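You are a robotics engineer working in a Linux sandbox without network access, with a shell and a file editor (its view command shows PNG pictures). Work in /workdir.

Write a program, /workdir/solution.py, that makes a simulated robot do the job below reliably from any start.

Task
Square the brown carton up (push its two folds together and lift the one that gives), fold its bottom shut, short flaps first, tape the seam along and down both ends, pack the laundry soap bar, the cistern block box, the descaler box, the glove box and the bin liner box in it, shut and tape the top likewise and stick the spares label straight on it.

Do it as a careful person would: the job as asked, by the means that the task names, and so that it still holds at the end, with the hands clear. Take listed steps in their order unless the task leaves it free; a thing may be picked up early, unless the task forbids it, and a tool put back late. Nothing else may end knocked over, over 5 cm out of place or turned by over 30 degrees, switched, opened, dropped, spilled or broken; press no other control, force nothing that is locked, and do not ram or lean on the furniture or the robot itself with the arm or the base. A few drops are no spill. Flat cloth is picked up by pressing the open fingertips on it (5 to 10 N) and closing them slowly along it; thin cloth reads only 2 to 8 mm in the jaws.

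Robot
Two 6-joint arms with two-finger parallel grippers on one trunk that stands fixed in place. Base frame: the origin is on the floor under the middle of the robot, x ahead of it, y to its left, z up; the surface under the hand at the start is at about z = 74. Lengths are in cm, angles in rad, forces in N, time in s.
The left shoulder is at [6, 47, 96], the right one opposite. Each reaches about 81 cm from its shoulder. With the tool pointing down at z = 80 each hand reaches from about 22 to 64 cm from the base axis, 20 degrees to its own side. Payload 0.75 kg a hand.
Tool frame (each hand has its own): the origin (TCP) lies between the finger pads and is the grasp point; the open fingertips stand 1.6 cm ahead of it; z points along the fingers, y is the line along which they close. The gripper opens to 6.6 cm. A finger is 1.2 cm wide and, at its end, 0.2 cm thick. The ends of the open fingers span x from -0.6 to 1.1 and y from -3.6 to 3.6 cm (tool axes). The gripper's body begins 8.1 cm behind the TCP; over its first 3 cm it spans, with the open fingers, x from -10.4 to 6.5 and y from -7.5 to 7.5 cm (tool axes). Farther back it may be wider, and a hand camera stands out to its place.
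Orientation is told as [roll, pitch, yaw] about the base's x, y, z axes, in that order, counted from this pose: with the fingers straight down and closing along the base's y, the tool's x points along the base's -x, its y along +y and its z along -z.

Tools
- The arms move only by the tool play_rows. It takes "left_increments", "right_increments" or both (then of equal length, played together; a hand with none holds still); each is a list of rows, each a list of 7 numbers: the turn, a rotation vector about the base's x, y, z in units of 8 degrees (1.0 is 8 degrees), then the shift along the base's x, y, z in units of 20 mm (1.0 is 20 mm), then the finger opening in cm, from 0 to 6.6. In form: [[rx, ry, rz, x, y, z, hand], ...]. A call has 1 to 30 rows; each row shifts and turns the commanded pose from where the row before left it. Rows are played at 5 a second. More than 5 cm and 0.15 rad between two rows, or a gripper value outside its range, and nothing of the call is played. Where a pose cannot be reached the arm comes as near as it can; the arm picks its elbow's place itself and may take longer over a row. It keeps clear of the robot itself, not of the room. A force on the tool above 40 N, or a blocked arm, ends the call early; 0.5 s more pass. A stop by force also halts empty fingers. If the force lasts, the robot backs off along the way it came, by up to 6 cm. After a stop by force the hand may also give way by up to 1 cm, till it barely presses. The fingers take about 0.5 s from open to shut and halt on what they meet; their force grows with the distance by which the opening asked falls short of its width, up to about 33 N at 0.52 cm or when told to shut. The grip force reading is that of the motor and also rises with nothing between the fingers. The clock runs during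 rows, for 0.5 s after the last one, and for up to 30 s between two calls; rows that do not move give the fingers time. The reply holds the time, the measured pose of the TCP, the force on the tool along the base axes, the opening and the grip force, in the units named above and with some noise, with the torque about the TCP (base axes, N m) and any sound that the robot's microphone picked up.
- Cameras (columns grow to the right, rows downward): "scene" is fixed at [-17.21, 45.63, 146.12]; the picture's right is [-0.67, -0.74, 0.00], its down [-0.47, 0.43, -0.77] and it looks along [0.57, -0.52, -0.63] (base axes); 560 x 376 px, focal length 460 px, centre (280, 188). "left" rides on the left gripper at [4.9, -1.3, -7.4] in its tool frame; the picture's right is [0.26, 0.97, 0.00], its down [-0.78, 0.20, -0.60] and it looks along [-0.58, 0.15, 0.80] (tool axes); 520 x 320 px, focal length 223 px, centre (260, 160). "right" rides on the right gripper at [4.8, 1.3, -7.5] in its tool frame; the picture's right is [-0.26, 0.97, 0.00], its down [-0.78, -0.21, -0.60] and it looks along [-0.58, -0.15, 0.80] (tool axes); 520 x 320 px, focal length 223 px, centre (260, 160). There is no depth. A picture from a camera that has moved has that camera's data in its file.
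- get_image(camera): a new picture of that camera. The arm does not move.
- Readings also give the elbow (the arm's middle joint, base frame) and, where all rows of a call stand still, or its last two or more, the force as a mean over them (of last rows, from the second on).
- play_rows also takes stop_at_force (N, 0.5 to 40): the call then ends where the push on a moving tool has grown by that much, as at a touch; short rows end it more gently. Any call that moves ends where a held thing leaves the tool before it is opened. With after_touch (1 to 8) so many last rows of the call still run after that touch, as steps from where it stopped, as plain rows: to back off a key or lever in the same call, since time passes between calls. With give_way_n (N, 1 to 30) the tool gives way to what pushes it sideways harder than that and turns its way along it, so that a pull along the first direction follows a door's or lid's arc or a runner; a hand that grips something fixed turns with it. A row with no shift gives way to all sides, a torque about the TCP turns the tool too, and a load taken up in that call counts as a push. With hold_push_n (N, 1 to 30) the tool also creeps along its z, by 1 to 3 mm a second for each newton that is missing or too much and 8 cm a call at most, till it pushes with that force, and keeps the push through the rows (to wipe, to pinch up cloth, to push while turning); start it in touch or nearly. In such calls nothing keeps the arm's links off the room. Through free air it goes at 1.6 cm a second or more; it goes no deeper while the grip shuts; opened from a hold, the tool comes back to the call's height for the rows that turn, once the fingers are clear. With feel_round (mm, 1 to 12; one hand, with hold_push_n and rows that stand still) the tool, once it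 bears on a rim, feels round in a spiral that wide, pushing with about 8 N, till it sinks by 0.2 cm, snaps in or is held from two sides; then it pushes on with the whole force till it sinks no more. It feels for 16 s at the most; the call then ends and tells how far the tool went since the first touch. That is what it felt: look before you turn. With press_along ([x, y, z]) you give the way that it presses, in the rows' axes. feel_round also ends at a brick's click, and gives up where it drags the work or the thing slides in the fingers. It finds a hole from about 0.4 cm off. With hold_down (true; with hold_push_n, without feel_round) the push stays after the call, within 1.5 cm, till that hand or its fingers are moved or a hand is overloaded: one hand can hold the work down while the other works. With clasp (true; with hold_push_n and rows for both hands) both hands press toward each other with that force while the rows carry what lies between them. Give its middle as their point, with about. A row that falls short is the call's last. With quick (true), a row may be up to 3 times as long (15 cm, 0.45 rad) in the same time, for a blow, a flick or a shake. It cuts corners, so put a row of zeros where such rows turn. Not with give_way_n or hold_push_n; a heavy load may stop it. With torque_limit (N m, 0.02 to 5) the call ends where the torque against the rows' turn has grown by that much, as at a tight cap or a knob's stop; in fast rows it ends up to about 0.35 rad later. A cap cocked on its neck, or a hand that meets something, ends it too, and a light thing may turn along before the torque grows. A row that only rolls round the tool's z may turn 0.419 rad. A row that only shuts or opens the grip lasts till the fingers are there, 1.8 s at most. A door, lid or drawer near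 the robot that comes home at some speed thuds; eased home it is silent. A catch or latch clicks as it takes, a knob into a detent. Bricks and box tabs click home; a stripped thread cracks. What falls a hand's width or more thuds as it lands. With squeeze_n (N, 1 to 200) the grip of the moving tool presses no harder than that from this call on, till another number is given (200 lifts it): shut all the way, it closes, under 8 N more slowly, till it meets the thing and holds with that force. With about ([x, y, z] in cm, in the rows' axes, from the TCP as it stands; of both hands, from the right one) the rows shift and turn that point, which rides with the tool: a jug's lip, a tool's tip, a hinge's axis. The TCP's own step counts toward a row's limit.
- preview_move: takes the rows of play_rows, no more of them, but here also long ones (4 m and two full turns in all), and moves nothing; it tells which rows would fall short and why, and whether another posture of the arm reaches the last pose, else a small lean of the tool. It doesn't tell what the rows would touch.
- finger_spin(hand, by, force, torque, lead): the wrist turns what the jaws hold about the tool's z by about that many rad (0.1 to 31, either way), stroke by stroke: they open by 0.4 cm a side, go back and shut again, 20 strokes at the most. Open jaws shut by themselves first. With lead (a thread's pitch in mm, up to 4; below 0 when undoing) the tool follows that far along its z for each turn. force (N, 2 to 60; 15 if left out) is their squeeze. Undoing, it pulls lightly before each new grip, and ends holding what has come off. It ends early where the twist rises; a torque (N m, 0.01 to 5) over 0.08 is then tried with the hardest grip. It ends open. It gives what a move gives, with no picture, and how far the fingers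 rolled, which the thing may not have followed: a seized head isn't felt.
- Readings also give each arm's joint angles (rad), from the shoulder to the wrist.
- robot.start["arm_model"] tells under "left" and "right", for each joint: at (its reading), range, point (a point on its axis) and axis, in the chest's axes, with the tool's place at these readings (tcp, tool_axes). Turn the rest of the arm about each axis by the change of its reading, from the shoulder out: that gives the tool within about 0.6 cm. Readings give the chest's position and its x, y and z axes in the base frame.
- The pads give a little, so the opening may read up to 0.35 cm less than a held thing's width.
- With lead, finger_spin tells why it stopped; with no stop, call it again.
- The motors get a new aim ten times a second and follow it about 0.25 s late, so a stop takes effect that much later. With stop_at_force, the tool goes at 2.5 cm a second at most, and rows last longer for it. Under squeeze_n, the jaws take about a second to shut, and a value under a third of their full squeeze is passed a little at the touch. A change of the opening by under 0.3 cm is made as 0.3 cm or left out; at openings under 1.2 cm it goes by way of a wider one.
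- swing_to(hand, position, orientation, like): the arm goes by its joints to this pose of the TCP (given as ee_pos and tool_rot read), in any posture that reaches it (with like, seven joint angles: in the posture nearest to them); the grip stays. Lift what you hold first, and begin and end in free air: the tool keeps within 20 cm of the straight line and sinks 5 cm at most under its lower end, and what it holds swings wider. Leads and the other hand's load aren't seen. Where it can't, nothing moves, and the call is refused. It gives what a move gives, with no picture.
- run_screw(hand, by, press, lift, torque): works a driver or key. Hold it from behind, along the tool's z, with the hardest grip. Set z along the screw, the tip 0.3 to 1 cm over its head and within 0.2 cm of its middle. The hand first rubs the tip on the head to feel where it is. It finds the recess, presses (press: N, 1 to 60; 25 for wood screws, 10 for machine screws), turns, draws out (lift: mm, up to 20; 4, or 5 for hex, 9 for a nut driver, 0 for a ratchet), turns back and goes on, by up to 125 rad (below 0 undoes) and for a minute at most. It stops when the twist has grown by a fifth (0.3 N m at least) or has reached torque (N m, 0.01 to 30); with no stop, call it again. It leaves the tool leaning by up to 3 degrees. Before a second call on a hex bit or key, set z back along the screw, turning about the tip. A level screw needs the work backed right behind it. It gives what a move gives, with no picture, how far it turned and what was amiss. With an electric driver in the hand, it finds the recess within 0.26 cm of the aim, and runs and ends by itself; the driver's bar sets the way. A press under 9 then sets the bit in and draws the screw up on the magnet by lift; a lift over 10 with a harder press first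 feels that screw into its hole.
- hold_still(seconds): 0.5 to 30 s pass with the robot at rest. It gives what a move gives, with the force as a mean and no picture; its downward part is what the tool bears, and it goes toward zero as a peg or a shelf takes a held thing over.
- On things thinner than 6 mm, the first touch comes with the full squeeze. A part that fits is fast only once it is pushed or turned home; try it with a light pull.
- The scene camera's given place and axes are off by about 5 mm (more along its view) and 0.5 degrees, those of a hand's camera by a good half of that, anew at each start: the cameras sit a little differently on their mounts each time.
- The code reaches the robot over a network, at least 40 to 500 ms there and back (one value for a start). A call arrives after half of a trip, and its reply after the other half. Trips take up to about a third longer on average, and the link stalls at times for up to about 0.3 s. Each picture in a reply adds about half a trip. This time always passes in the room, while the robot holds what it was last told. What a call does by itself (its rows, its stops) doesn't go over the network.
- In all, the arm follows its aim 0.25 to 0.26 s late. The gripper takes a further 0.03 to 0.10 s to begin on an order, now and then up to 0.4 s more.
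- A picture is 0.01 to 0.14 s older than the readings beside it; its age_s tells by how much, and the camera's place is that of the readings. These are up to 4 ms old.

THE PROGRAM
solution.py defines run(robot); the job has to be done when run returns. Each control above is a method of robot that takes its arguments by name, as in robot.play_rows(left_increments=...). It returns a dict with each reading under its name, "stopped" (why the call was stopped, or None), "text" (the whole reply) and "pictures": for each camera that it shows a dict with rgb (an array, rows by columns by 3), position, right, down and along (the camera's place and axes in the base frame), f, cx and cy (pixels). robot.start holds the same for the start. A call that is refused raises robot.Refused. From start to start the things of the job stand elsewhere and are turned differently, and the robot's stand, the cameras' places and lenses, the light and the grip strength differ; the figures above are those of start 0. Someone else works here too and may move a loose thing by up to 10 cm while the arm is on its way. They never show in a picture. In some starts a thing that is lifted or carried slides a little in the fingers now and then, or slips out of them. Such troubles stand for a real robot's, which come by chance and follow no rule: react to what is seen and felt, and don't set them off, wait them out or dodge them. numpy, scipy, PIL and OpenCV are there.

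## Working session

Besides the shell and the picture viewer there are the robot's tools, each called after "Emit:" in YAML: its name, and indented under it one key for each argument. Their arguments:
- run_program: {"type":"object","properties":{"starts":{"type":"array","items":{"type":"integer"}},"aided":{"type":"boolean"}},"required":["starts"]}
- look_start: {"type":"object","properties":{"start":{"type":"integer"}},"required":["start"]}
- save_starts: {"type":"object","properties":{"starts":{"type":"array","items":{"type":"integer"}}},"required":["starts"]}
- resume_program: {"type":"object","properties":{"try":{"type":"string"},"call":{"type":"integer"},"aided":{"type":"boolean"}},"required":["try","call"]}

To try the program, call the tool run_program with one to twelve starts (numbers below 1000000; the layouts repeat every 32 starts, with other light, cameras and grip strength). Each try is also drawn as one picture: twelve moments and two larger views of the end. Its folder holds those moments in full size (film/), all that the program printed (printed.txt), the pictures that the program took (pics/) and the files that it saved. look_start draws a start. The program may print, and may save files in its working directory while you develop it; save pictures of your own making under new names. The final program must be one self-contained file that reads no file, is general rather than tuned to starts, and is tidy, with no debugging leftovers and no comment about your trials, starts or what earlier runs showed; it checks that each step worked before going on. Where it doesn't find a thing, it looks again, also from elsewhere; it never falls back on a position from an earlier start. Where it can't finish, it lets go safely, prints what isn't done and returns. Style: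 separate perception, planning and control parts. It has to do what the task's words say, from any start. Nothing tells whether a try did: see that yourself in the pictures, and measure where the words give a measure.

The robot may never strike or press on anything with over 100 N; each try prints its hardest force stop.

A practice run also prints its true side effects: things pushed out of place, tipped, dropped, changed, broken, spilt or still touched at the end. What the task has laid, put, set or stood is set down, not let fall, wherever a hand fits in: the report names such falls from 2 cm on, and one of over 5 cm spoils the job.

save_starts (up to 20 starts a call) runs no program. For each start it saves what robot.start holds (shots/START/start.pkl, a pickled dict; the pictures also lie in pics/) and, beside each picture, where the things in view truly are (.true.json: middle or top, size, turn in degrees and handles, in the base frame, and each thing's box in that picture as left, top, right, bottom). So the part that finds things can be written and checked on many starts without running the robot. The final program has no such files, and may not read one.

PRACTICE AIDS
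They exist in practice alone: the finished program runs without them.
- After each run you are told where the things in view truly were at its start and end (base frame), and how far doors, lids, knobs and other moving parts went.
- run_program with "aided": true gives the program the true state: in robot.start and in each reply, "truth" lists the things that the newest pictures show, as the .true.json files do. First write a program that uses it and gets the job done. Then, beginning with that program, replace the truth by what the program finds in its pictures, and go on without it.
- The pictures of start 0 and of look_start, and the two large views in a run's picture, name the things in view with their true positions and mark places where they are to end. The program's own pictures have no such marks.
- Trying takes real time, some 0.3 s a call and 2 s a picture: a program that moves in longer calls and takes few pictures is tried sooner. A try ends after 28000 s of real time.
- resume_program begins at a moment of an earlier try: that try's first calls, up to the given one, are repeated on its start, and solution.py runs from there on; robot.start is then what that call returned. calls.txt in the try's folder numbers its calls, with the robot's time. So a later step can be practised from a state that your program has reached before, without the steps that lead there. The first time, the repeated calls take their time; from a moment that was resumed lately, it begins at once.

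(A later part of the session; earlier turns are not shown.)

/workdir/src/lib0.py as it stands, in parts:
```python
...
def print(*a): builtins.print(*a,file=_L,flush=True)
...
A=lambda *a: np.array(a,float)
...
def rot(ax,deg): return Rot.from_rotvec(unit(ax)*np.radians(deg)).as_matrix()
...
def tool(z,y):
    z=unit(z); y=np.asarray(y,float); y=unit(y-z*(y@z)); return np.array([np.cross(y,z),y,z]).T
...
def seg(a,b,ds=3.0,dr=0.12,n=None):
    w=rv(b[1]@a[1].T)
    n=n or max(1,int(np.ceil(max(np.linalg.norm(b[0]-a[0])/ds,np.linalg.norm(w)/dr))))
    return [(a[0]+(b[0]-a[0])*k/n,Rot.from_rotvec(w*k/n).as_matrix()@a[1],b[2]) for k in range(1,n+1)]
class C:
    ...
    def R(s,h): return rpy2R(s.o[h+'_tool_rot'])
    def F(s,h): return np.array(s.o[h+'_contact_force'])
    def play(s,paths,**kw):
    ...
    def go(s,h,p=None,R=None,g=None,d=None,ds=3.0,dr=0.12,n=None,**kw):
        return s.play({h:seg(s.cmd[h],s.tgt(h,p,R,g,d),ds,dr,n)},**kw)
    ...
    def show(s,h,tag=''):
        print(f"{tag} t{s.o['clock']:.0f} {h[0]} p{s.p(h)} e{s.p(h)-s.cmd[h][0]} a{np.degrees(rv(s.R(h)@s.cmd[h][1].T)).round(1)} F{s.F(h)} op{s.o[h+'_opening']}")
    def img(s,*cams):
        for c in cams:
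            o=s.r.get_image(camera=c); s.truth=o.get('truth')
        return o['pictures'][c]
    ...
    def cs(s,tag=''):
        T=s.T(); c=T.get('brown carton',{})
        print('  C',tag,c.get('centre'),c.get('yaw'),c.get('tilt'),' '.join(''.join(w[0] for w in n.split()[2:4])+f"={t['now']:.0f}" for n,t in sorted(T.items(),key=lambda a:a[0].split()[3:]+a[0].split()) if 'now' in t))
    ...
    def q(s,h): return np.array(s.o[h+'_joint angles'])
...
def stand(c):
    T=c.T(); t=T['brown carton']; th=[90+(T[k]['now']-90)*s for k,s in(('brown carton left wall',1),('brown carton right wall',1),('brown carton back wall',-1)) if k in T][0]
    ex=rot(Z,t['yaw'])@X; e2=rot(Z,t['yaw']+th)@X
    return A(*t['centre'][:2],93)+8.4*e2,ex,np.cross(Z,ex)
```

Emit:
resume_program:
  try: "018_start10"
  call: 35
  aided: true

```text
start 10: the program crashed; ended at 59 s after 16 calls; force stops 1, the hardest at 51 N; side effects: sp carton left bottom is still touched; sp carton right bottom is still touched; picture: runs/020_start10/film.png
truly, at the start (base frame, cm): brown carton middle [38.3, -12.6, 74.2], turned -81.0 degrees; laundry soap bar middle [36.8, 33.6, 75.7], turned 66.0 degrees; brown carton inside top [33.6, -13.3, 82.8], turned -81.0 degrees; cistern block box middle [28.8, 13.2, 75.5], turned -10.0 degrees; descaler box middle [25.2, 26.7, 75.8], turned -92.0 degrees; glove box middle [28.2, -46.0, 75.9], turned 1.0 degrees; bin liner box middle [47.2, -48.7, 76.0], turned 1.0 degrees; spares label middle [44.1, 13.5, 81.5], turned -108.0 degrees; brown carton back bottom flap middle [31.3, -30.8, 75.2], turned to 0.0 degrees (shut 90.0, open 0.0); brown carton back wall middle [40.9, -29.3, 75.2], turned to 178.0 degrees (shut 90.0, open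 0.0); brown carton front bottom flap middle [28.7, -14.0, 74.2], turned to 0.0 degrees (shut 90.0, open 0.0); brown carton left bottom flap middle [28.6, -10.5, 74.9], turned to 0.0 degrees (shut 90.0, open 0.0); brown carton left wall middle [37.7, -9.1, 74.9], turned to 2.0 degrees (shut 90.0, open 0.0); brown carton back top flap middle [50.4, -27.9, 75.2], turned to 0.0 degrees (shut 90.0, open 0.0); brown carton front top flap middle [47.8, -11.1, 74.2], turned to 0.0 degrees (shut 90.0, open 0.0); brown carton left top flap middle [46.9, -7.7, 74.9], turned to 0.0 degrees (shut 90.0, open 0.0)
truly, at the end (base frame, cm): brown carton middle [28.2, -5.0, 87.9], turned -105.0 degrees; laundry soap bar middle [36.8, 33.6, 75.7], turned 66.0 degrees; brown carton inside top [36.6, -7.3, 92.6], turned -105.0 degrees; cistern block box middle [28.8, 13.2, 75.5], turned -10.0 degrees; descaler box middle [25.2, 26.7, 75.8], turned -92.0 degrees; glove box middle [28.2, -46.0, 75.9], turned 1.0 degrees; bin liner box middle [47.2, -48.8, 76.0], turned 2.0 degrees; spares label middle [44.1, 13.5, 81.5], turned -108.0 degrees; brown carton right bottom flap middle [33.6, -18.9, 96.7], turned to 24.6 degrees (shut 90.0, open 0.0); brown carton left bottom flap middle [38.7, 1.8, 96.9], turned to 17.7 degrees (shut 90.0, open 0.0); brown carton back bottom flap middle [44.1, -12.5, 97.5], turned to -2.5 degrees (shut 90.0, open 0.0); brown carton front bottom flap middle [28.1, -5.0, 97.5], turned to -1.5 degrees (shut 90.0, open 0.0); brown carton right wall middle [32.9, -20.5, 87.9], turned to 79.4 degrees (shut 90.0, open 0.0); brown carton left wall middle [39.3, 3.0, 87.9], turned to 79.4 degrees (shut 90.0, open 0.0); brown carton back wall middle [43.9, -12.5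, 87.9], turned to 100.6 degrees (shut 90.0, open 0.0); brown carton right top flap middle [32.9, -20.5, 78.6], turned to -0.0 degrees (shut 90.0, open 0.0)
truly, parts that move: brown carton back bottom flap turns from 90 (shut) to 0 (open) degrees: 0 at the start, -2.7 to 0.1 on the way, -2.5 at the end; brown carton back wall turns from 90 (shut) to 0 (open) degrees: 178 at the start, 100 to 178 on the way, 100.6 at the end; brown carton front bottom flap turns from 90 (shut) to 0 (open) degrees: 0 at the start, -1.5 to 0 on the way, -1.5 at the end; brown carton left bottom flap turns from 90 (shut) to 0 (open) degrees: 0 at the start, -1.4 to 17.7 on the way, 17.7 at the end; brown carton left wall turns from 90 (shut) to 0 (open) degrees: 2 at the start, 2 to 80 on the way, 79.4 at the end; brown carton back top flap turns from 90 (shut) to 0 (open) degrees: 0 at the start, 0 to 0 on the way, 0 at the end; brown carton front top flap turns from 90 (shut) to 0 (open) degrees: 0 at the start, 0 to 0 on the way, 0 at the end; brown carton left top flap turns from 90 (shut) to 0 (open) degrees: 0 at the start, 0 to 0 on the way, -0 at the end
Traceback (most recent call last):
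  File "solution.py", line 163, in run
    p=[P(*q) for q in np.linspace(cur,s,5)[1:]]; c.play({k:[q[k] for q in p] for k in(l,h)}); cur=A(*s)
                                                 ~~~~~~^^^^^^^^^^^^^^^^^^^^^^^^^^^^^^^^^^^^^
  File "solution.py", line 39, in play
    s.o=s.r.play_rows(**a,**kw); s.truth=s.o.get('truth')
        ~~~~~~~~~~~~~^^^^^^^^^^
Refused: row 1 steps farther than a row can; nothing moved
```

```bash
cd /workdir; dev/l; dev/v 4 0.7 2:
```

```text
/workdir/runs/020_start10 50 59.2 s get_image
  C  [28.8, -5.4, 87.9] -105.0 90 bb=0 fb=-0 lb=-1 rb=1 lt=-0 bw=100 lw=80 rw=80
[0.6  0.51 0.   1.41 1.58 1.3  1.24] [ 0.42 -0.27  0.    2.42  1.98  0.87  0.85]
    l e[0.32 0.02 0.9 ] F[ 0.6 -0.9  3. ] r e[-0.05 -0.16  1.36] F[-0.5  1.1  3.4]
  C (3.5, 10.5, 5) [28.8, -5.4, 87.9] -105.0 90 bb=0 fb=-0 lb=-1 rb=1 rt=-0 bw=100 lw=80 rw=80
    l e[0.14 0.17 0.93] F[1.5 0.2 2.4] r e[ 0.   -0.23  1.26] F[-0.9 -0.3  2.9]
  C (4.5, 9, 5) [28.8, -5.4, 87.9] -105.0 90 bb=0 fb=-0 lb=-1 rb=1 rt=-0 bw=100 lw=80 rw=80
    l e[-0.    0.31  0.56] F[-7.   5.3  2. ] r e[-0.21 -0.34  1.27] F[-4.  -3.5  3.2]
  C (6, 8, 7) [28.9, -5.2, 87.9] -105.0 90 bb=0 fb=-0 lb=-1 rb=4 rt=-0 bw=101 lw=79 rw=79
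    l e[0.22 0.31 1.44] F[-4.5  5.6  7.3] r e[ 0.1  -0.35  2.24] F[-3.8 -4.7  9.2]
  C (7.5, 6.5, 12) [29.0, -5.2, 87.9] -105.0 90 bb=-1 fb=-0 lb=8 rb=15 rt=-0 bw=101 lw=79 rw=79
    l e[ 0.03 -0.14  2.68] F[-3.2  2.4 14.9] r e[ 0.31 -0.08  3.61] F[-4.3 -1.4 19.3]
  C (8, 4.5, 18) [28.9, -5.2, 87.9] -105.0 90 bb=-2 fb=-0 lb=15 rb=21 rt=-0 bw=101 lw=79 rw=79
    l e[-0.78 -1.03  4.25] F[-2.7 -0.6 22.2] r e[0.31 1.08 5.07] F[ 6.7 10.4 28.3]
  C (7.3, 2.3, 25) [28.4, -5.0, 87.9] -105.0 90 bb=-3 fb=-1 lb=18 rb=25 rt=-0 bw=101 lw=79 rw=79
  ! ['stopped in row 4 (right hand): the force on the tool passed its limit at 51 N (the readings are from after the stop); the commanded pose is now the measured one']
    l e[0. 0. 0.] F[0.5 1.4 2.1] r e[0. 0. 0.] F[1.7 1.9 2.3]
  C (6.3, 0, 32) [28.2, -5.0, 87.9] -105.0 90 bb=-2 fb=-2 lb=18 rb=25 rt=-0 bw=101 lw=79 rw=79
/workdir/runs/020_start10 6
```

View /workdir/v/a.png

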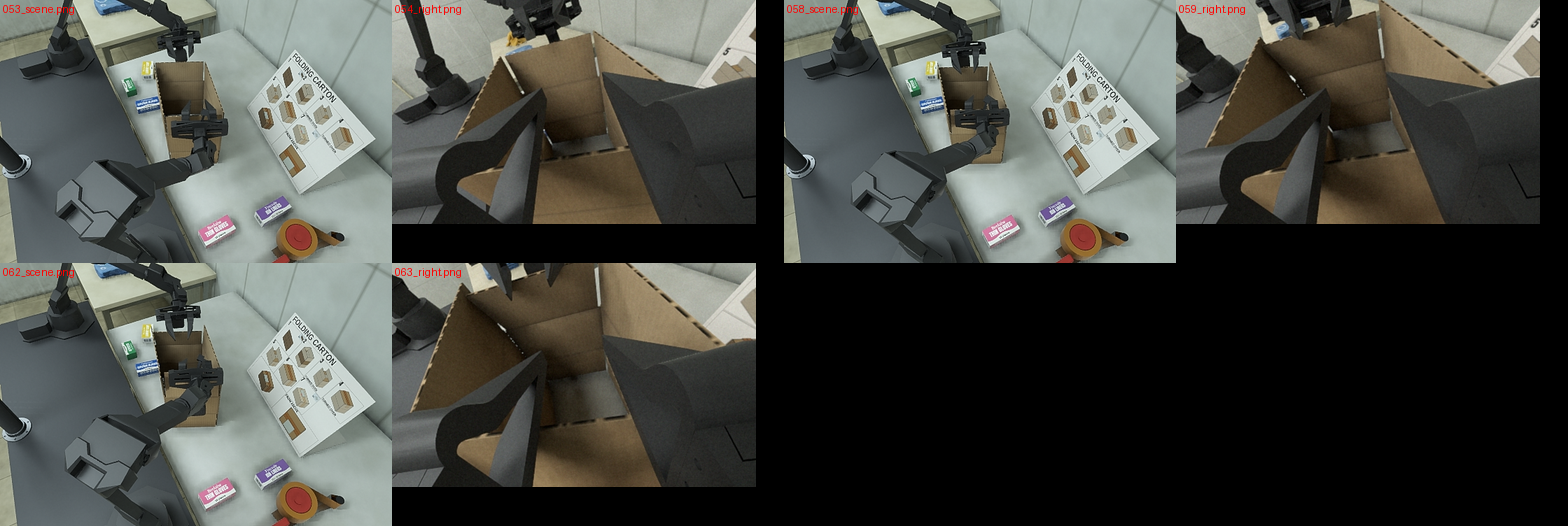

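```bash
cd /workdir; dev/b <<'E'
def run(robot):
    c=C(robot); h='right'; l='left'
    c.img('scene'); O,ex,ey=stand(c); c.cs()
    n0=rot(Z,-5)@ex; m=np.cross(Z,n0)
    def P(s,z,el,g=3):
        o={}
        for k,sg in((l,-1),(h,1)):
            n=n0*sg; zz=-n*np.cos(np.radians(el))-Z*np.sin(np.radians(el)); R=tool(zz,np.cross(zz,-m)); up=R[:,1]*np.sign(R[2,1])
            o[k]=(O+sg*ex*12.2-n*s+Z*z-1.6*zz+up*(g/2+.2)+1.5*m,R,g)
        return o
    cur=A(2.5,14,10,3); p=P(*cur); c.play({k:seg(c.cmd[k],p[k],n=18) for k in p}); print(c.q(l),c.q(h))
    for s in ((2.5,9.5,10,3),(3.5,8,10,3),(5,7.3,12,3),(7,6,15,3),(8.5,4.2,20,3),(8.5,2,28,3),(7,-.7,42,3),(6,-2.8,62,2),(5,-4.5,85,0),(3.5,-5,89,0)):
        p=[P(*q) for q in np.linspace(cur,s,5)[1:]]; st=c.play({k:[q[k] for q in p] for k in((l,h) if s[2]<70 else (h,))}); cur=A(*s)
        print('   ',*[f"{k[0]} e{c.p(k)-c.cmd[k][0]} F{c.F(k)}" for k in c.cmd]); c.cs(s)
        if s[1] in(8,4.2,-.7,-2.8): c.img('scene','right')
        if st: return
        if s[2]==62: c.play({l:seg(c.cmd[l],P(0,14,45)[l],n=10)}); c.cs('rel l')
    c.play({h:seg(c.cmd[h],P(0,14,45)[h],n=10)});  c.img('scene','right'); c.cs('rel'); c.go(h,n=25); c.cs()
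E
```

```text
(no output)
```

Emit:
resume_program:
  try: "018_start10"
  call: 35
  aided: true

```text
start 10: the program ran to its end; ended at 76 s after 25 calls; force stops 0; side effects: none; picture: runs/021_start10/film.png
truly, at the start (base frame, cm): brown carton middle [38.3, -12.6, 74.2], turned -81.0 degrees; laundry soap bar middle [36.8, 33.6, 75.7], turned 66.0 degrees; brown carton inside top [33.6, -13.3, 82.8], turned -81.0 degrees; cistern block box middle [28.8, 13.2, 75.5], turned -10.0 degrees; descaler box middle [25.2, 26.7, 75.8], turned -92.0 degrees; glove box middle [28.2, -46.0, 75.9], turned 1.0 degrees; bin liner box middle [47.2, -48.7, 76.0], turned 1.0 degrees; spares label middle [44.1, 13.5, 81.5], turned -108.0 degrees; brown carton back bottom flap middle [31.3, -30.8, 75.2], turned to 0.0 degrees (shut 90.0, open 0.0); brown carton back wall middle [40.9, -29.3, 75.2], turned to 178.0 degrees (shut 90.0, open 0.0); brown carton front bottom flap middle [28.7, -14.0, 74.2], turned to 0.0 degrees (shut 90.0, open 0.0); brown carton left bottom flap middle [28.6, -10.5, 74.9], turned to 0.0 degrees (shut 90.0, open 0.0); brown carton left wall middle [37.7, -9.1, 74.9], turned to 2.0 degrees (shut 90.0, open 0.0); brown carton back top flap middle [50.4, -27.9, 75.2], turned to 0.0 degrees (shut 90.0, open 0.0); brown carton front top flap middle [47.8, -11.1, 74.2], turned to 0.0 degrees (shut 90.0, open 0.0); brown carton left top flap middle [46.9, -7.7, 74.9], turned to 0.0 degrees (shut 90.0, open 0.0)
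truly, at the end (base frame, cm): brown carton middle [24.5, -13.9, 87.9], turned -105.0 degrees; laundry soap bar middle [36.8, 33.6, 75.7], turned 66.0 degrees; brown carton inside top [32.9, -16.2, 92.6], turned -105.0 degrees; cistern block box middle [28.8, 13.2, 75.5], turned -10.0 degrees; descaler box middle [25.2, 26.7, 75.8], turned -92.0 degrees; glove box middle [28.2, -46.0, 75.9], turned 1.0 degrees; bin liner box middle [47.2, -48.8, 76.0], turned 2.0 degrees; spares label middle [44.1, 13.5, 81.5], turned -108.0 degrees; brown carton back bottom flap middle [41.0, -19.5, 97.5], turned to -1.5 degrees (shut 90.0, open 0.0); brown carton left bottom flap middle [36.1, -4.6, 97.1], turned to -4.8 degrees (shut 90.0, open 0.0); brown carton right bottom flap middle [30.5, -25.7, 96.0], turned to 42.7 degrees (shut 90.0, open 0.0); brown carton front bottom flap middle [24.4, -13.8, 97.5], turned to -1.4 degrees (shut 90.0, open 0.0); brown carton back wall middle [40.9, -19.5, 87.9], turned to 93.8 degrees (shut 90.0, open 0.0); brown carton left wall middle [36.0, -4.9, 87.9], turned to 86.2 degrees (shut 90.0, open 0.0); brown carton right wall middle [29.5, -28.4, 87.9], turned to 86.2 degrees (shut 90.0, open 0.0); brown carton left top flap middle [36.0, -4.9, 78.6], turned to -1.2 degrees (shut 90.0, open 0.0)
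truly, parts that move: brown carton back bottom flap turns from 90 (shut) to 0 (open) degrees: 0 at the start, -8.4 to 0.1 on the way, -1.5 at the end; brown carton back wall turns from 90 (shut) to 0 (open) degrees: 178 at the start, 92.5 to 178 on the way, 93.8 at the end; brown carton front bottom flap turns from 90 (shut) to 0 (open) degrees: 0 at the start, -7.2 to 0 on the way, -1.4 at the end; brown carton left bottom flap turns from 90 (shut) to 0 (open) degrees: 0 at the start, -4.8 to 44.8 on the way, -4.8 at the end; brown carton left wall turns from 90 (shut) to 0 (open) degrees: 2 at the start, 2 to 87.5 on the way, 86.2 at the end; brown carton back top flap turns from 90 (shut) to 0 (open) degrees: 0 at the start, -15.6 to 0 on the way, -2.6 at the end; brown carton front top flap turns from 90 (shut) to 0 (open) degrees: 0 at the start, 0 to 0 on the way, 0 at the end; brown carton left top flap turns from 90 (shut) to 0 (open) degrees: 0 at the start, -1.2 to 0 on the way, -1.2 at the end
```

```bash
cd /workdir; dev/l; dev/v 4 0.7 2:
```

```text
/workdir/runs/021_start10 60 75.9 s play_rows
  C  [28.8, -5.4, 87.9] -105.0 90 bb=0 fb=-0 lb=-1 rb=1 lt=-0 bw=100 lw=80 rw=80
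[ 0.58  0.54  0.    1.23  1.44  1.34 -0.15] [ 0.36 -0.29  0.    2.32  1.73  0.87 -0.47]
    l e[0.14 0.05 0.81] F[ 1.1 -0.3  3. ] r e[ 0.02 -0.08  1.4 ] F[-0.6  1.2  3.2]
  C (2.5, 9.5, 10, 3) [28.8, -5.4, 87.9] -105.0 90 bb=0 fb=-0 lb=-1 rb=1 rt=-0 bw=100 lw=80 rw=80
    l e[0.22 0.3  0.83] F[1.5 0.1 2.5] r e[-0.01 -0.12  1.48] F[-0.3 -0.3  2.7]
  C (3.5, 8, 10, 3) [28.8, -5.4, 87.9] -105.0 90 bb=0 fb=-0 lb=-1 rb=1 rt=-0 bw=100 lw=80 rw=80
    l e[0.07 0.39 0.46] F[-7.9  5.7  1.4] r e[-0.17 -0.3   1.3 ] F[-4.  -3.7  2.5]
  C (5, 7.3, 12, 3) [28.8, -5.3, 87.9] -105.0 90 bb=0 fb=-0 lb=-1 rb=6 rt=-0 bw=100 lw=80 rw=80
    l e[0.29 0.52 1.3 ] F[-7.1  7.9  6.1] r e[ 0.16 -0.41  2.05] F[-3.4 -5.5  6.9]
  C (7, 6, 15, 3) [29.0, -5.2, 87.9] -105.0 90 bb=-1 fb=-0 lb=10 rb=20 rt=-0 bw=100 lw=80 rw=80
    l e[-0.24 -0.07  2.11] F[-8.   6.  10.4] r e[ 0.32 -0.27  2.77] F[-1.1 -2.  12.3]
  C (8.5, 4.2, 20, 3) [28.8, -5.2, 87.9] -105.0 90 bb=-4 fb=-3 lb=26 rb=32 rt=-0 bw=100 lw=80 rw=80
    l e[-1.43 -1.03  3.07] F[-4.1 -0.3 13.3] r e[0.08 0.49 3.83] F[ 0.5  3.2 18.1]
  C (8.5, 2, 28, 3) [28.2, -5.0, 87.9] -105.0 90 bb=-6 fb=-5 lb=37 rb=40 bt=-4 bw=100 lw=80 rw=80
    l e[-3.4  -2.51  4.23] F[-11.1  -1.   17.8] r e[-0.72  2.11  5.11] F[ 2.7 14.9 26. ]
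  C (7, -0.7, 42, 3) [26.8, -4.6, 87.6] -106.0 90 bb=-7 fb=-7 lb=44 rb=44 bt=-14 bw=100 lw=80 rw=80
    l e[-3.58 -3.22  5.62] F[-9.7 -4.1 20.8] r e[-0.17  2.82  6.12] F[ 2.4 14.6 31.3]
  C (6, -2.8, 62, 2) [26.5, -4.6, 87.5] -106.0 90 bb=-8 fb=-7 lb=45 rb=48 bt=-16 bw=100 lw=80 rw=80
  C rel l [26.2, -10.6, 87.9] -108.0 90 bb=-2 fb=-1 lb=-5 rb=81 bt=-3 bw=92 lw=88 rw=88
    l e[ 0.38  0.08 -1.09] F[ 0.1 -1.7 -4.9] r e[-0.27 -0.46  1.  ] F[-5.1 -5.  -0.3]
  C (5, -4.5, 85, 0) [25.9, -11.5, 87.9] -109.0 90 bb=-2 fb=-1 lb=-5 rb=54 bt=-3 bw=94 lw=86 rw=86
    l e[ 0.38  0.08 -1.09] F[ 0.2 -0.4 -5.4] r e[-0.17 -0.13  1.35] F[-3.3 -3.3  2.8]
  C (3.5, -5, 89, 0) [25.9, -11.6, 87.9] -109.0 90 bb=-2 fb=-1 lb=-5 rb=53 bt=-3 bw=94 lw=86 rw=86
  C rel [24.5, -13.9, 87.9] -105.0 90 bb=-2 fb=-1 lb=-5 rb=43 lt=-1 bw=94 lw=86 rw=86
  C  [24.5, -13.9, 87.9] -105.0 90 bb=-2 fb=-1 lb=-5 rb=43 lt=-1 bw=94 lw=86 rw=86
/workdir/runs/021_start10 10
```

View /workdir/v/a.png

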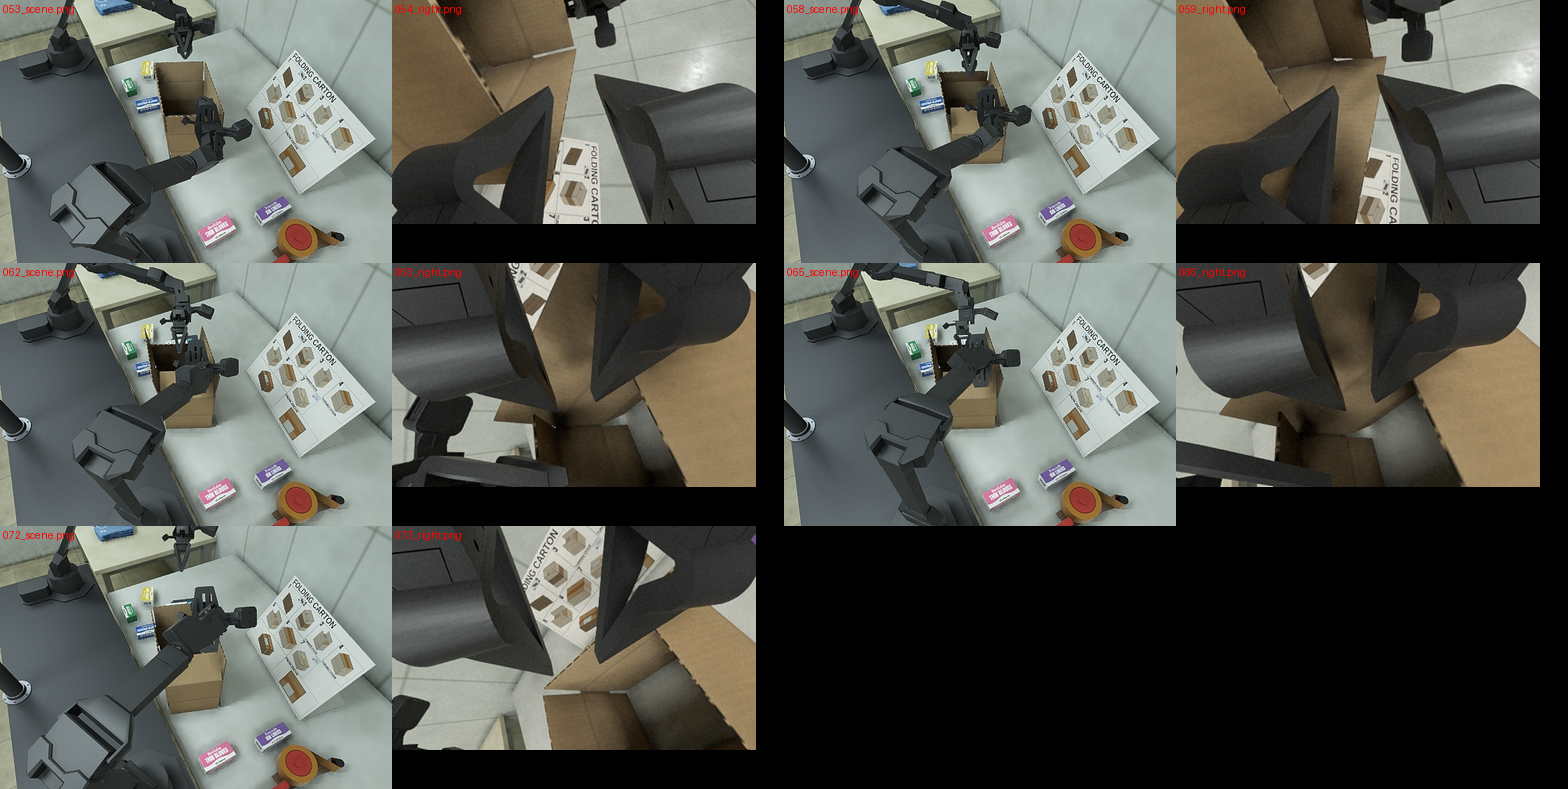

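```bash
cd /workdir; dev/b <<'E'
def run(robot):
    c=C(robot); h='right'; l='left'
    c.img('scene'); O,ex,ey=stand(c); c.cs()
    n=ex; m=ey; R=tool(-Z+m*.25,-n); H=O+12.2*ex+2*m
    def P(a,r): a=np.radians(a); return (H+(Z*np.cos(a)-n*np.sin(a))*r-1.6*R[:,2]-1.1*Z,R,0)
    c.go(h,p=P(30,7)[0]+8*Z,R=R,g=0); c.go(h,p=P(30,7)[0]+Z); cur=A(30,7)
    for s in ((60,6.3),(90,6),(110,6),(130,6),(150,6),(165,6)):
        st=c.play({h:[P(*q) for q in np.linspace(cur,s,5)[1:]]}); cur=A(*s); c.show(h); c.cs(s)
        if s[0] in(90,130,165): c.img('scene','right')
        if st: break
    for s in ((130,6),(100,6),(80,6),(50,6),(20,7)):
        st=c.play({h:[P(*q) for q in np.linspace(cur,s,5)[1:]]}); cur=A(*s); c.show(h); c.cs(s)
    c.go(h,d=6*Z,ds=1); c.img('scene','right'); c.cs('rel'); c.go(h,n=25); c.cs()
E
```

```text
(no output)
```

Emit:
resume_program:
  try: "021_start10"
  call: 60
  aided: true

```text
start 10: the program ran to its end; ended at 102 s after 24 calls; force stops 0; side effects: none; picture: runs/022_start10/film.png
truly, at the start (base frame, cm): brown carton middle [38.3, -12.6, 74.2], turned -81.0 degrees; laundry soap bar middle [36.8, 33.6, 75.7], turned 66.0 degrees; brown carton inside top [33.6, -13.3, 82.8], turned -81.0 degrees; cistern block box middle [28.8, 13.2, 75.5], turned -10.0 degrees; descaler box middle [25.2, 26.7, 75.8], turned -92.0 degrees; glove box middle [28.2, -46.0, 75.9], turned 1.0 degrees; bin liner box middle [47.2, -48.7, 76.0], turned 1.0 degrees; spares label middle [44.1, 13.5, 81.5], turned -108.0 degrees; brown carton back bottom flap middle [31.3, -30.8, 75.2], turned to 0.0 degrees (shut 90.0, open 0.0); brown carton back wall middle [40.9, -29.3, 75.2], turned to 178.0 degrees (shut 90.0, open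 0.0); brown carton front bottom flap middle [28.7, -14.0, 74.2], turned to 0.0 degrees (shut 90.0, open 0.0); brown carton left bottom flap middle [28.6, -10.5, 74.9], turned to 0.0 degrees (shut 90.0, open 0.0); brown carton left wall middle [37.7, -9.1, 74.9], turned to 2.0 degrees (shut 90.0, open 0.0); brown carton back top flap middle [50.4, -27.9, 75.2], turned to 0.0 degrees (shut 90.0, open 0.0); brown carton front top flap middle [47.8, -11.1, 74.2], turned to 0.0 degrees (shut 90.0, open 0.0); brown carton left top flap middle [46.9, -7.7, 74.9], turned to 0.0 degrees (shut 90.0, open 0.0)
truly, at the end (base frame, cm): brown carton middle [23.2, -17.1, 87.9], turned -102.0 degrees; laundry soap bar middle [36.8, 33.6, 75.7], turned 66.0 degrees; brown carton inside top [31.6, -19.0, 92.6], turned -102.0 degrees; cistern block box middle [28.8, 13.2, 75.5], turned -10.0 degrees; descaler box middle [25.2, 26.7, 75.8], turned -92.0 degrees; glove box middle [28.2, -46.0, 75.9], turned 1.0 degrees; bin liner box middle [47.2, -48.8, 76.0], turned 2.0 degrees; spares label middle [44.1, 13.5, 81.5], turned -108.0 degrees; brown carton right bottom flap middle [29.9, -26.8, 93.9], turned to 76.0 degrees (shut 90.0, open 0.0); brown carton back bottom flap middle [40.2, -20.9, 97.5], turned to -1.4 degrees (shut 90.0, open 0.0); brown carton front bottom flap middle [23.0, -17.1, 97.5], turned to -1.4 degrees (shut 90.0, open 0.0); brown carton left bottom flap middle [34.3, -6.8, 97.1], turned to -4.8 degrees (shut 90.0, open 0.0); brown carton right wall middle [29.1, -30.9, 87.9], turned to 89.7 degrees (shut 90.0, open 0.0); brown carton back wall middle [40.1, -20.9, 87.9], turned to 90.3 degrees (shut 90.0, open 0.0); brown carton left wall middle [34.2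, -7.1, 87.9], turned to 89.7 degrees (shut 90.0, open 0.0); brown carton right top flap middle [29.1, -30.8, 78.6], turned to 1.1 degrees (shut 90.0, open 0.0)
truly, parts that move: brown carton back bottom flap turns from 90 (shut) to 0 (open) degrees: 0 at the start, -8.4 to 0.1 on the way, -1.4 at the end; brown carton back wall turns from 90 (shut) to 0 (open) degrees: 178 at the start, 88.2 to 178 on the way, 90.3 at the end; brown carton front bottom flap turns from 90 (shut) to 0 (open) degrees: 0 at the start, -7.2 to 0 on the way, -1.4 at the end; brown carton left bottom flap turns from 90 (shut) to 0 (open) degrees: 0 at the start, -4.8 to 44.8 on the way, -4.8 at the end; brown carton left wall turns from 90 (shut) to 0 (open) degrees: 2 at the start, 2 to 90 on the way, 89.7 at the end; brown carton back top flap turns from 90 (shut) to 0 (open) degrees: 0 at the start, -15.6 to 0.7 on the way, -0.2 at the end; brown carton front top flap turns from 90 (shut) to 0 (open) degrees: 0 at the start, 0 to 5.6 on the way, 5.6 at the end; brown carton left top flap turns from 90 (shut) to 0 (open) degrees: 0 at the start, -1.2 to 0 on the way, -1.2 at the end
```

```bash
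cd /workdir; dev/l; dev/v 4 0.7 -8:
```

```text
/workdir/runs/022_start10 84 102.2 s play_rows
  C  [24.5, -13.9, 87.9] -105.0 90 bb=-2 fb=-1 lb=-5 rb=43 lt=-1 bw=94 lw=86 rw=86
 t80 r p[ 32.09 -23.7   97.68] e[-0.17 -0.16  1.08] a[ 0.8 -0.6  0.7] F[ 0.6 -1.1  7.1] op0.0
  C (60, 6.3) [24.5, -13.9, 87.9] -105.0 90 bb=-2 fb=-1 lb=-5 rb=62 rt=1 bw=94 lw=86 rw=86
 t82 r p[ 32.26 -23.05  94.56] e[-0.14 -0.04  1.11] a[ 1.  -0.7  0.8] F[0.3 2.1 8.2] op0.0
  C (90, 6) [24.7, -14.1, 87.9] -106.0 90 bb=-2 fb=-1 lb=-5 rb=93 bt=-2 rt=1 bw=92 rw=88
 t83 r p[ 32.1  -23.45  92.39] e[-0.21 -0.09  0.99] a[ 0.8 -0.7  1. ] F[-0.6  1.1  6.1] op0.0
  C (110, 6) [24.7, -14.1, 87.9] -106.0 90 bb=-2 fb=-1 lb=-5 rb=115 bt=-2 rt=1 bw=92 rw=88
 t85 r p[ 31.81 -24.3   90.67] e[-0.23  0.07  1.07] a[ 0.9 -0.7  1.1] F[1.6 2.  4.8] op0.0
  C (130, 6) [24.6, -14.5, 87.9] -106.0 90 bb=-2 fb=-1 lb=-5 rb=131 bt=-2 rt=1 bw=93 rw=87
 t86 r p[ 31.99 -24.87  90.25] e[0.36 1.04 1.99] a[ 1.5 -2.9  4.6] F[ 2.5  7.1 20.4] op0.0
  C (150, 6) [23.7, -15.9, 88.0] -103.0 90 bb=-1 fb=-1 rb=131 bt=-0 ft=6 rt=1 bw=92 rw=88
 t88 r p[ 31.99 -25.97  90.23] e[0.74 1.34 2.57] a[ 1.9 -3.9  5.6] F[ 4.   9.  26.9] op0.0
  C (165, 6) [23.2, -17.7, 88.4] -102.0 90 bb=-1 fb=-1 rb=132 bt=0 ft=6 rt=1 bw=89 rw=91
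 t89 r p[ 31.96 -24.58  90.46] e[-0.08 -0.21  0.86] a[ 0.6 -1.   1.8] F[-3.5 -3.5  5.2] op0.0
  C (130, 6) [23.3, -17.1, 87.9] -102.0 90 bb=-2 fb=-1 rb=126 bt=0 ft=6 rt=1 bw=88 rw=92
 t91 r p[ 32.14 -23.61  92.53] e[-0.24 -0.51  0.12] a[-0.1  0.2  0.7] F[-0.4 -2.5 -2.4] op0.0
  C (100, 6) [23.3, -17.1, 87.9] -102.0 90 bb=-1 fb=-1 lb=-5 rb=108 bt=-0 rt=1 bw=88 rw=92
 t92 r p[ 32.05 -23.63  94.27] e[-0.33 -0.53 -0.22] a[-0.5  0.5  0.7] F[ 0.6  1.4 -3.8] op0.0
  C (80, 6) [23.2, -17.1, 87.9] -102.0 90 bb=-1 fb=-1 lb=-5 rb=95 rt=1 bw=90 lw=90 rw=90
 t93 r p[ 31.66 -24.67  97.04] e[-0.38 -0.3  -0.27] a[-0.4  0.6  1. ] F[ 0.1  0.7 -3.8] op0.0
  C (50, 6) [23.2, -17.1, 87.9] -102.0 90 bb=-1 fb=-1 lb=-5 rb=76 rt=1 bw=90 lw=90 rw=90
 t95 r p[ 31.23 -26.71  99.93] e[-0.24 -0.21 -0.1 ] a[-0.3  0.4  0.9] F[ 0.9  2.4 -3.4] op0.0
  C (20, 7) [23.2, -17.1, 87.9] -102.0 90 bb=-1 fb=-1 lb=-5 rb=76 rt=1 bw=90 lw=90 rw=90
  C rel [23.2, -17.1, 87.9] -102.0 90 bb=-1 fb=-1 lb=-5 rb=76 rt=1 bw=90 lw=90 rw=90
  C  [23.2, -17.1, 87.9] -102.0 90 bb=-1 fb=-1 lb=-5 rb=76 rt=1 bw=90 lw=90 rw=90
/workdir/runs/022_start10 8
```

View /workdir/v/a.png

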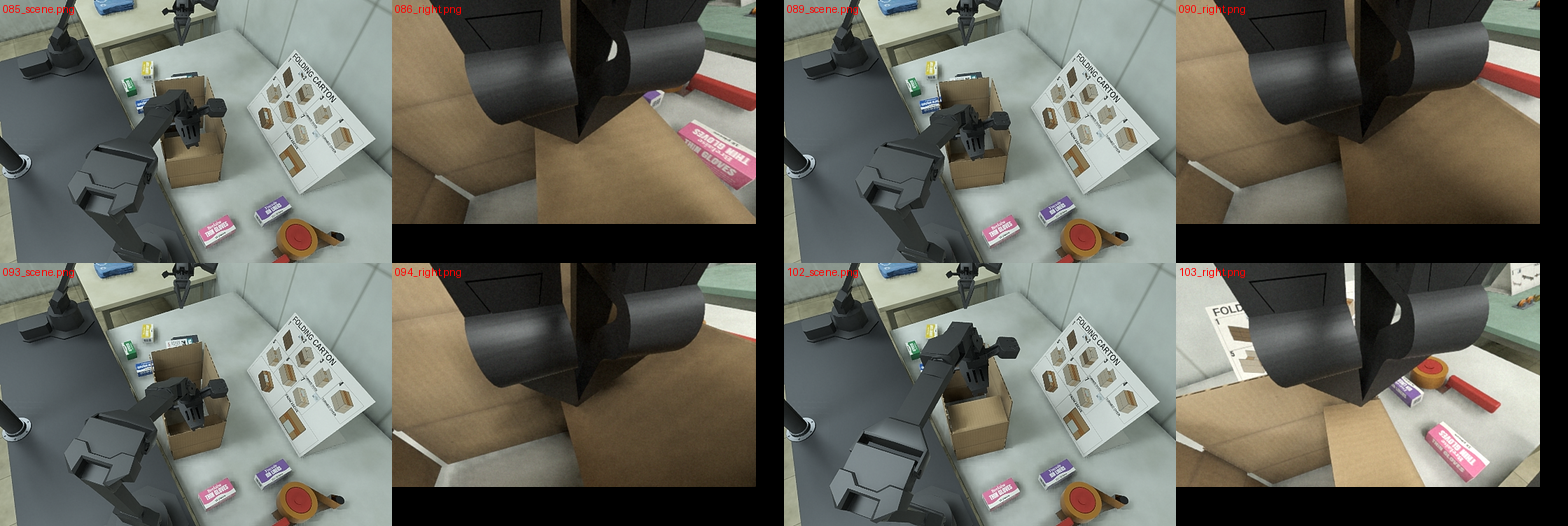

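```bash
cd /workdir; cat >> src/lib0.py <<'E'
def fold(c,h,H,n,lean=18,side=0,amax=90,flip=1,pics=(),pre=.8):
    """H hinge point, n outward normal"""
    m=np.cross(Z,n); R=tool(-Z+n*np.tan(np.radians(lean))+m*np.tan(np.radians(side)),n*flip); tip=-1.6*R[:,2]
    c.go(h,p=H+1.9*n+11*Z+tip,R=R,g=0); c.go(h,d=-2*Z); e=H+1.9*n+tip-c.p(h); c.go(h,d=e*[1,1,0]-.5*Z)
    c.go(h,d=-6*Z,ds=.5,stop_at_force=5); c.show(h); c.cs(); p0=c.p(h); t=p0-tip-H; r=np.hypot(t@n,t[2]); print('tip',t@n,t[2])
    def P(a):
        b=np.radians(min(a,45)); q=t+8.3*(Z*(np.cos(b)-1)-n*np.sin(b))
        if a>45: q=rot(m,45-a)@q
        return (H+q+tip-(1.1+pre*max(0,1-a/60))*Z-.3*n*min(1,a/5),R,0)
    cur=0; c.play({h:[P(0)]})
    for a in [x for x in (15,30,45,60,75,90,110,130,140) if x<amax]+[amax]:
        st=c.play({h:[P(q) for q in np.linspace(cur,a,4)[1:]]}); cur=a; c.show(h); c.cs(a)
        if a in pics: c.img('scene',h)
        if st: break
    return P
E
dev/b <<'E'
def run(robot):
    c=C(robot); h='right'; l='left'
    c.img('scene'); O,ex,ey=stand(c); c.cs()
    P=fold(c,h,O+8.7*ey+.4*Z+3*ex,ey,lean=20,pics=(15,45,90))
    c.go(h,d=12*Z+4*ey,ds=1); c.img('scene','right'); c.cs('rel')
E
```

```text
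(no output)
```

Emit:
resume_program:
  try: "022_start10"
  call: 84
  aided: true

```text
start 10: the program ran to its end; ended at 120 s after 21 calls; force stops 0; side effects: none; picture: runs/023_start10/film.png
truly, at the start (base frame, cm): brown carton middle [38.3, -12.6, 74.2], turned -81.0 degrees; laundry soap bar middle [36.8, 33.6, 75.7], turned 66.0 degrees; brown carton inside top [33.6, -13.3, 82.8], turned -81.0 degrees; cistern block box middle [28.8, 13.2, 75.5], turned -10.0 degrees; descaler box middle [25.2, 26.7, 75.8], turned -92.0 degrees; glove box middle [28.2, -46.0, 75.9], turned 1.0 degrees; bin liner box middle [47.2, -48.7, 76.0], turned 1.0 degrees; spares label middle [44.1, 13.5, 81.5], turned -108.0 degrees; brown carton back bottom flap middle [31.3, -30.8, 75.2], turned to 0.0 degrees (shut 90.0, open 0.0); brown carton back wall middle [40.9, -29.3, 75.2], turned to 178.0 degrees (shut 90.0, open 0.0); brown carton front bottom flap middle [28.7, -14.0, 74.2], turned to 0.0 degrees (shut 90.0, open 0.0); brown carton left bottom flap middle [28.6, -10.5, 74.9], turned to 0.0 degrees (shut 90.0, open 0.0); brown carton left wall middle [37.7, -9.1, 74.9], turned to 2.0 degrees (shut 90.0, open 0.0); brown carton back top flap middle [50.4, -27.9, 75.2], turned to 0.0 degrees (shut 90.0, open 0.0); brown carton front top flap middle [47.8, -11.1, 74.2], turned to 0.0 degrees (shut 90.0, open 0.0); brown carton left top flap middle [46.9, -7.7, 74.9], turned to 0.0 degrees (shut 90.0, open 0.0)
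truly, at the end (base frame, cm): brown carton middle [19.6, -15.5, 87.9], turned -100.0 degrees; laundry soap bar middle [36.8, 33.6, 75.7], turned 66.0 degrees; brown carton inside top [28.1, -17.0, 92.6], turned -100.0 degrees; descaler box middle [25.2, 26.7, 75.8], turned -92.0 degrees; glove box middle [28.2, -46.0, 75.9], turned 1.0 degrees; bin liner box middle [47.2, -48.8, 76.0], turned 2.0 degrees; spares label middle [44.1, 13.5, 81.5], turned -108.0 degrees; brown carton back bottom flap middle [35.3, -17.8, 97.3], turned to 20.1 degrees (shut 90.0, open 0.0); brown carton right bottom flap middle [26.8, -24.6, 93.6], turned to 79.5 degrees (shut 90.0, open 0.0); brown carton left bottom flap middle [30.3, -4.4, 97.1], turned to -4.8 degrees (shut 90.0, open 0.0); brown carton back wall middle [36.8, -18.0, 87.9], turned to 88.8 degrees (shut 90.0, open 0.0); brown carton front bottom flap middle [18.7, -15.4, 97.4], turned to -12.6 degrees (shut 90.0, open 0.0); brown carton right wall middle [26.2, -28.8, 87.9], turned to 91.2 degrees (shut 90.0, open 0.0); brown carton left wall middle [30.2, -4.8, 87.9], turned to 91.2 degrees (shut 90.0, open 0.0); brown carton back top flap middle [37.0, -18.1, 78.3], turned to -2.2 degrees (shut 90.0, open 0.0); brown carton right top flap middle [26.2, -28.7, 78.6], turned to 1.1 degrees (shut 90.0, open 0.0)
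truly, parts that move: brown carton back bottom flap turns from 90 (shut) to 0 (open) degrees: 0 at the start, -2.4 to 43.2 on the way, 20.1 at the end; brown carton back wall turns from 90 (shut) to 0 (open) degrees: 178 at the start, 84.4 to 178 on the way, 88.8 at the end; brown carton front bottom flap turns from 90 (shut) to 0 (open) degrees: 0 at the start, -31 to 0 on the way, -12.6 at the end; brown carton left bottom flap turns from 90 (shut) to 0 (open) degrees: 0 at the start, -4.8 to 0 on the way, -4.8 at the end; brown carton left wall turns from 90 (shut) to 0 (open) degrees: 2 at the start, 2 to 95.6 on the way, 91.2 at the end; brown carton back top flap turns from 90 (shut) to 0 (open) degrees: 0 at the start, -2.3 to 0.7 on the way, -2.2 at the end; brown carton front top flap turns from 90 (shut) to 0 (open) degrees: 0 at the start, 0 to 5.6 on the way, 5.6 at the end; brown carton left top flap turns from 90 (shut) to 0 (open) degrees: 0 at the start, -1.2 to 0 on the way, -1.2 at the end
```

```bash
cd /workdir; dev/l; dev/v 4 0.7 -8:
```

```text
/workdir/runs/023_start10 105 120.3 s get_image
  C  [23.2, -17.1, 87.9] -102.0 90 bb=-1 fb=-1 lb=-5 rb=76 rt=1 bw=90 lw=90 rw=90
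  ! ['stopped in row 6 (right hand): touch']
 t109 r p[ 40.7  -24.04 102.32] e[0. 0. 0.] a[0. 0. 0.] F[-3.2 -3.4 -2.4] op0.0
  C  [23.1, -17.1, 87.9] -102.0 90 bb=-1 fb=-1 lb=-5 rb=76 bt=-1 bw=91 lw=89 rw=89
tip 2.007837521559535 7.416491806742528
 t111 r p[ 38.78 -23.65 100.39] e[ 0.47 -0.12  0.05] a[-0.4  0.5 -0.8] F[8.8 5.6 3.5] op0.0
  C 15 [20.5, -15.8, 87.9] -105.0 90 bb=4 fb=-1 lb=-5 rb=76 bt=-2 bw=92 lw=88 rw=88
 t112 r p[ 37.18 -23.3  100.49] e[ 0.83 -0.19  0.78] a[ 0.5 -0.7 -1.7] F[10.9  6.7  6.8] op0.0
  C 30 [20.6, -16.0, 88.0] -106.0 89 bb=15 fb=-1 lb=-5 rb=77 bt=-2 bw=89 lw=91 rw=91
 t113 r p[ 35.93 -22.96 100.  ] e[ 1.26 -0.2   1.41] a[ 1.3 -1.7 -2.3] F[13.6  8.2 10.5] op0.0
  C 45 [20.7, -16.3, 88.2] -107.0 89 bb=26 fb=-5 lb=-5 rb=78 bt=-2 bw=87 lw=93 rw=93
 t115 r p[ 35.15 -22.68  99.7 ] e[ 1.62 -0.16  2.08] a[ 2.1 -2.5 -2.6] F[14.6  8.1 17. ] op0.0
  C 60 [20.7, -16.5, 88.2] -107.0 89 bb=32 fb=-13 lb=-5 rb=79 bt=-2 bw=86 lw=94 rw=94
 t116 r p[ 34.38 -22.25  98.77] e[1.65 0.1  2.58] a[ 3.  -3.1 -2.9] F[13.1  6.5 23.5] op0.0
  C 75 [21.0, -16.5, 88.2] -108.0 90 bb=42 fb=-29 lb=-5 rb=80 bt=-2 bw=84 lw=96 rw=96
 t117 r p[ 34.52 -22.08  98.22] e[2.2  0.18 3.62] a[ 3.4 -4.3 -1.4] F[14.1  6.8 34.1] op0.0
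  C 90 [21.0, -16.3, 88.1] -108.0 90 bb=43 fb=-31 lb=-5 rb=81 bt=-2 bw=84 lw=96 rw=96
  C rel [19.6, -15.5, 87.9] -100.0 90 bb=20 fb=-13 lb=-5 rb=80 bt=-2 rt=1 bw=89 lw=91 rw=91
/workdir/runs/023_start10 8
```

View /workdir/v/a.png

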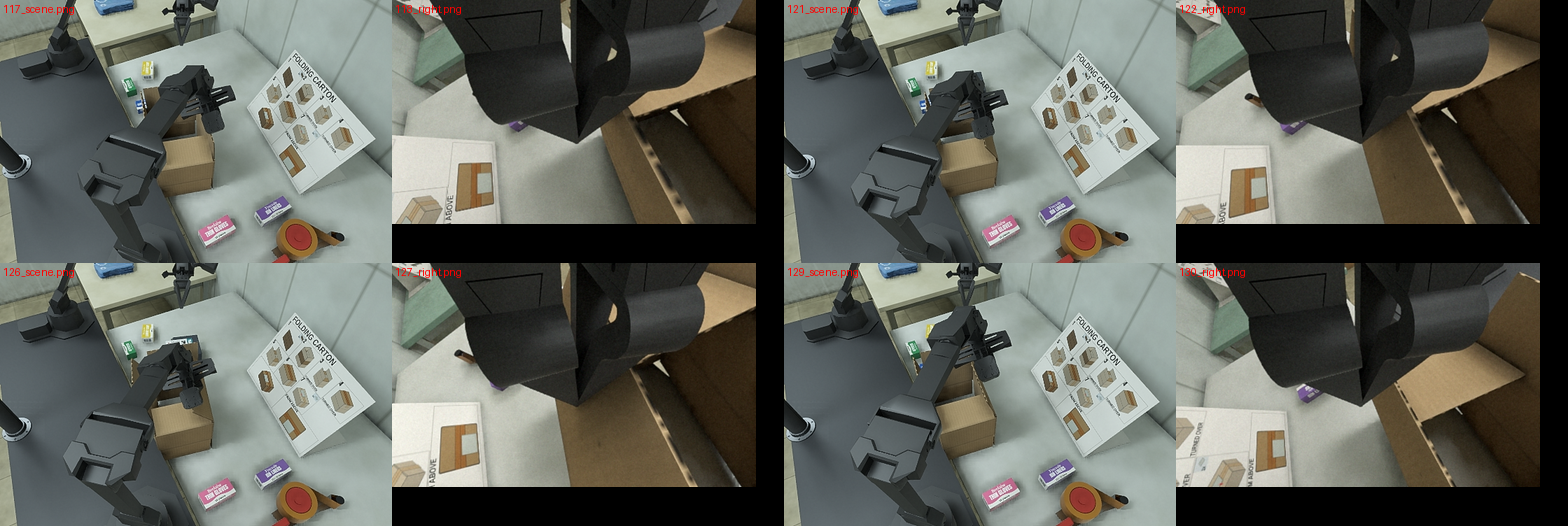

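```bash
cd /workdir; sed -n '/^def run/,$p' runs/007_start0/solution.py; ls runs/00[3-7]*/pics | grep png | tr '\n' ' '; ls v; RUN=007 dev/v 4 0.7 -8:
```

```text
def run(robot):
    c=C(robot); h='right'
    pickgun(c); gs(c)
    p,R=gunpose(A(42,-26,84),Y,30)
    print(iks(h,p,R))
    c.swing(h,p,R,like=ik(h,p,R,c.q(h))); c.show(h); print(c.q(h)); c.img('right','scene'); gs(c)
    c.look('left',A(50,14,92),A(42,-20,76)); 
    for z in [79,78,77.4,76.8,76.4,76.2,76.0,75.8]:
        c.go(h,*gunpose(A(42,-26,z),Y,30)); c.show(h,z); gs(c)
    c.img('left')
    for y in [-25,-23,-20,-17,-14]:
        c.go(h,*gunpose(A(42,y,z),Y,30),ds=.5); c.show(h,y); gs(c); c.cs()
    c.img('left','scene')
    for y,z in [(-13,78),(-11,80),(-9,82)]:
        c.go(h,*gunpose(A(42,y,z),Y,30),ds=.5); c.show(h,y); gs(c); c.cs()
    c.img('left','scene')
000_left.png 000_right.png 000_scene.png 003_right.png 005_right.png 009_right.png 012_right.png 014_right.png 017_right.png 019_right.png 022_left.png 024_left.png 026_left.png 000_left.png 000_right.png 000_scene.png 023_right.png 000_left.png 000_right.png 000_scene.png 003_left.png 006_left.png 008_left.png 013_right.png 016_right.png 019_right.png 020_scene.png 000_left.png 000_right.png 000_scene.png 002_right.png 012_right.png 018_right.png 028_right.png 034_right.png 044_right.png 050_right.png 060_right.png 066_right.png 077_right.png 083_right.png 094_right.png 100_right.png 110_right.png 116_right.png 127_right.png 133_right.png 000_left.png 000_right.png 000_scene.png 002_right.png 014_right.png 015_scene.png 017_left.png 027_left.png 035_left.png 036_scene.png 041_left.png 042_scene.png a.png
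b.png
/workdir/runs/007_start0 8
```

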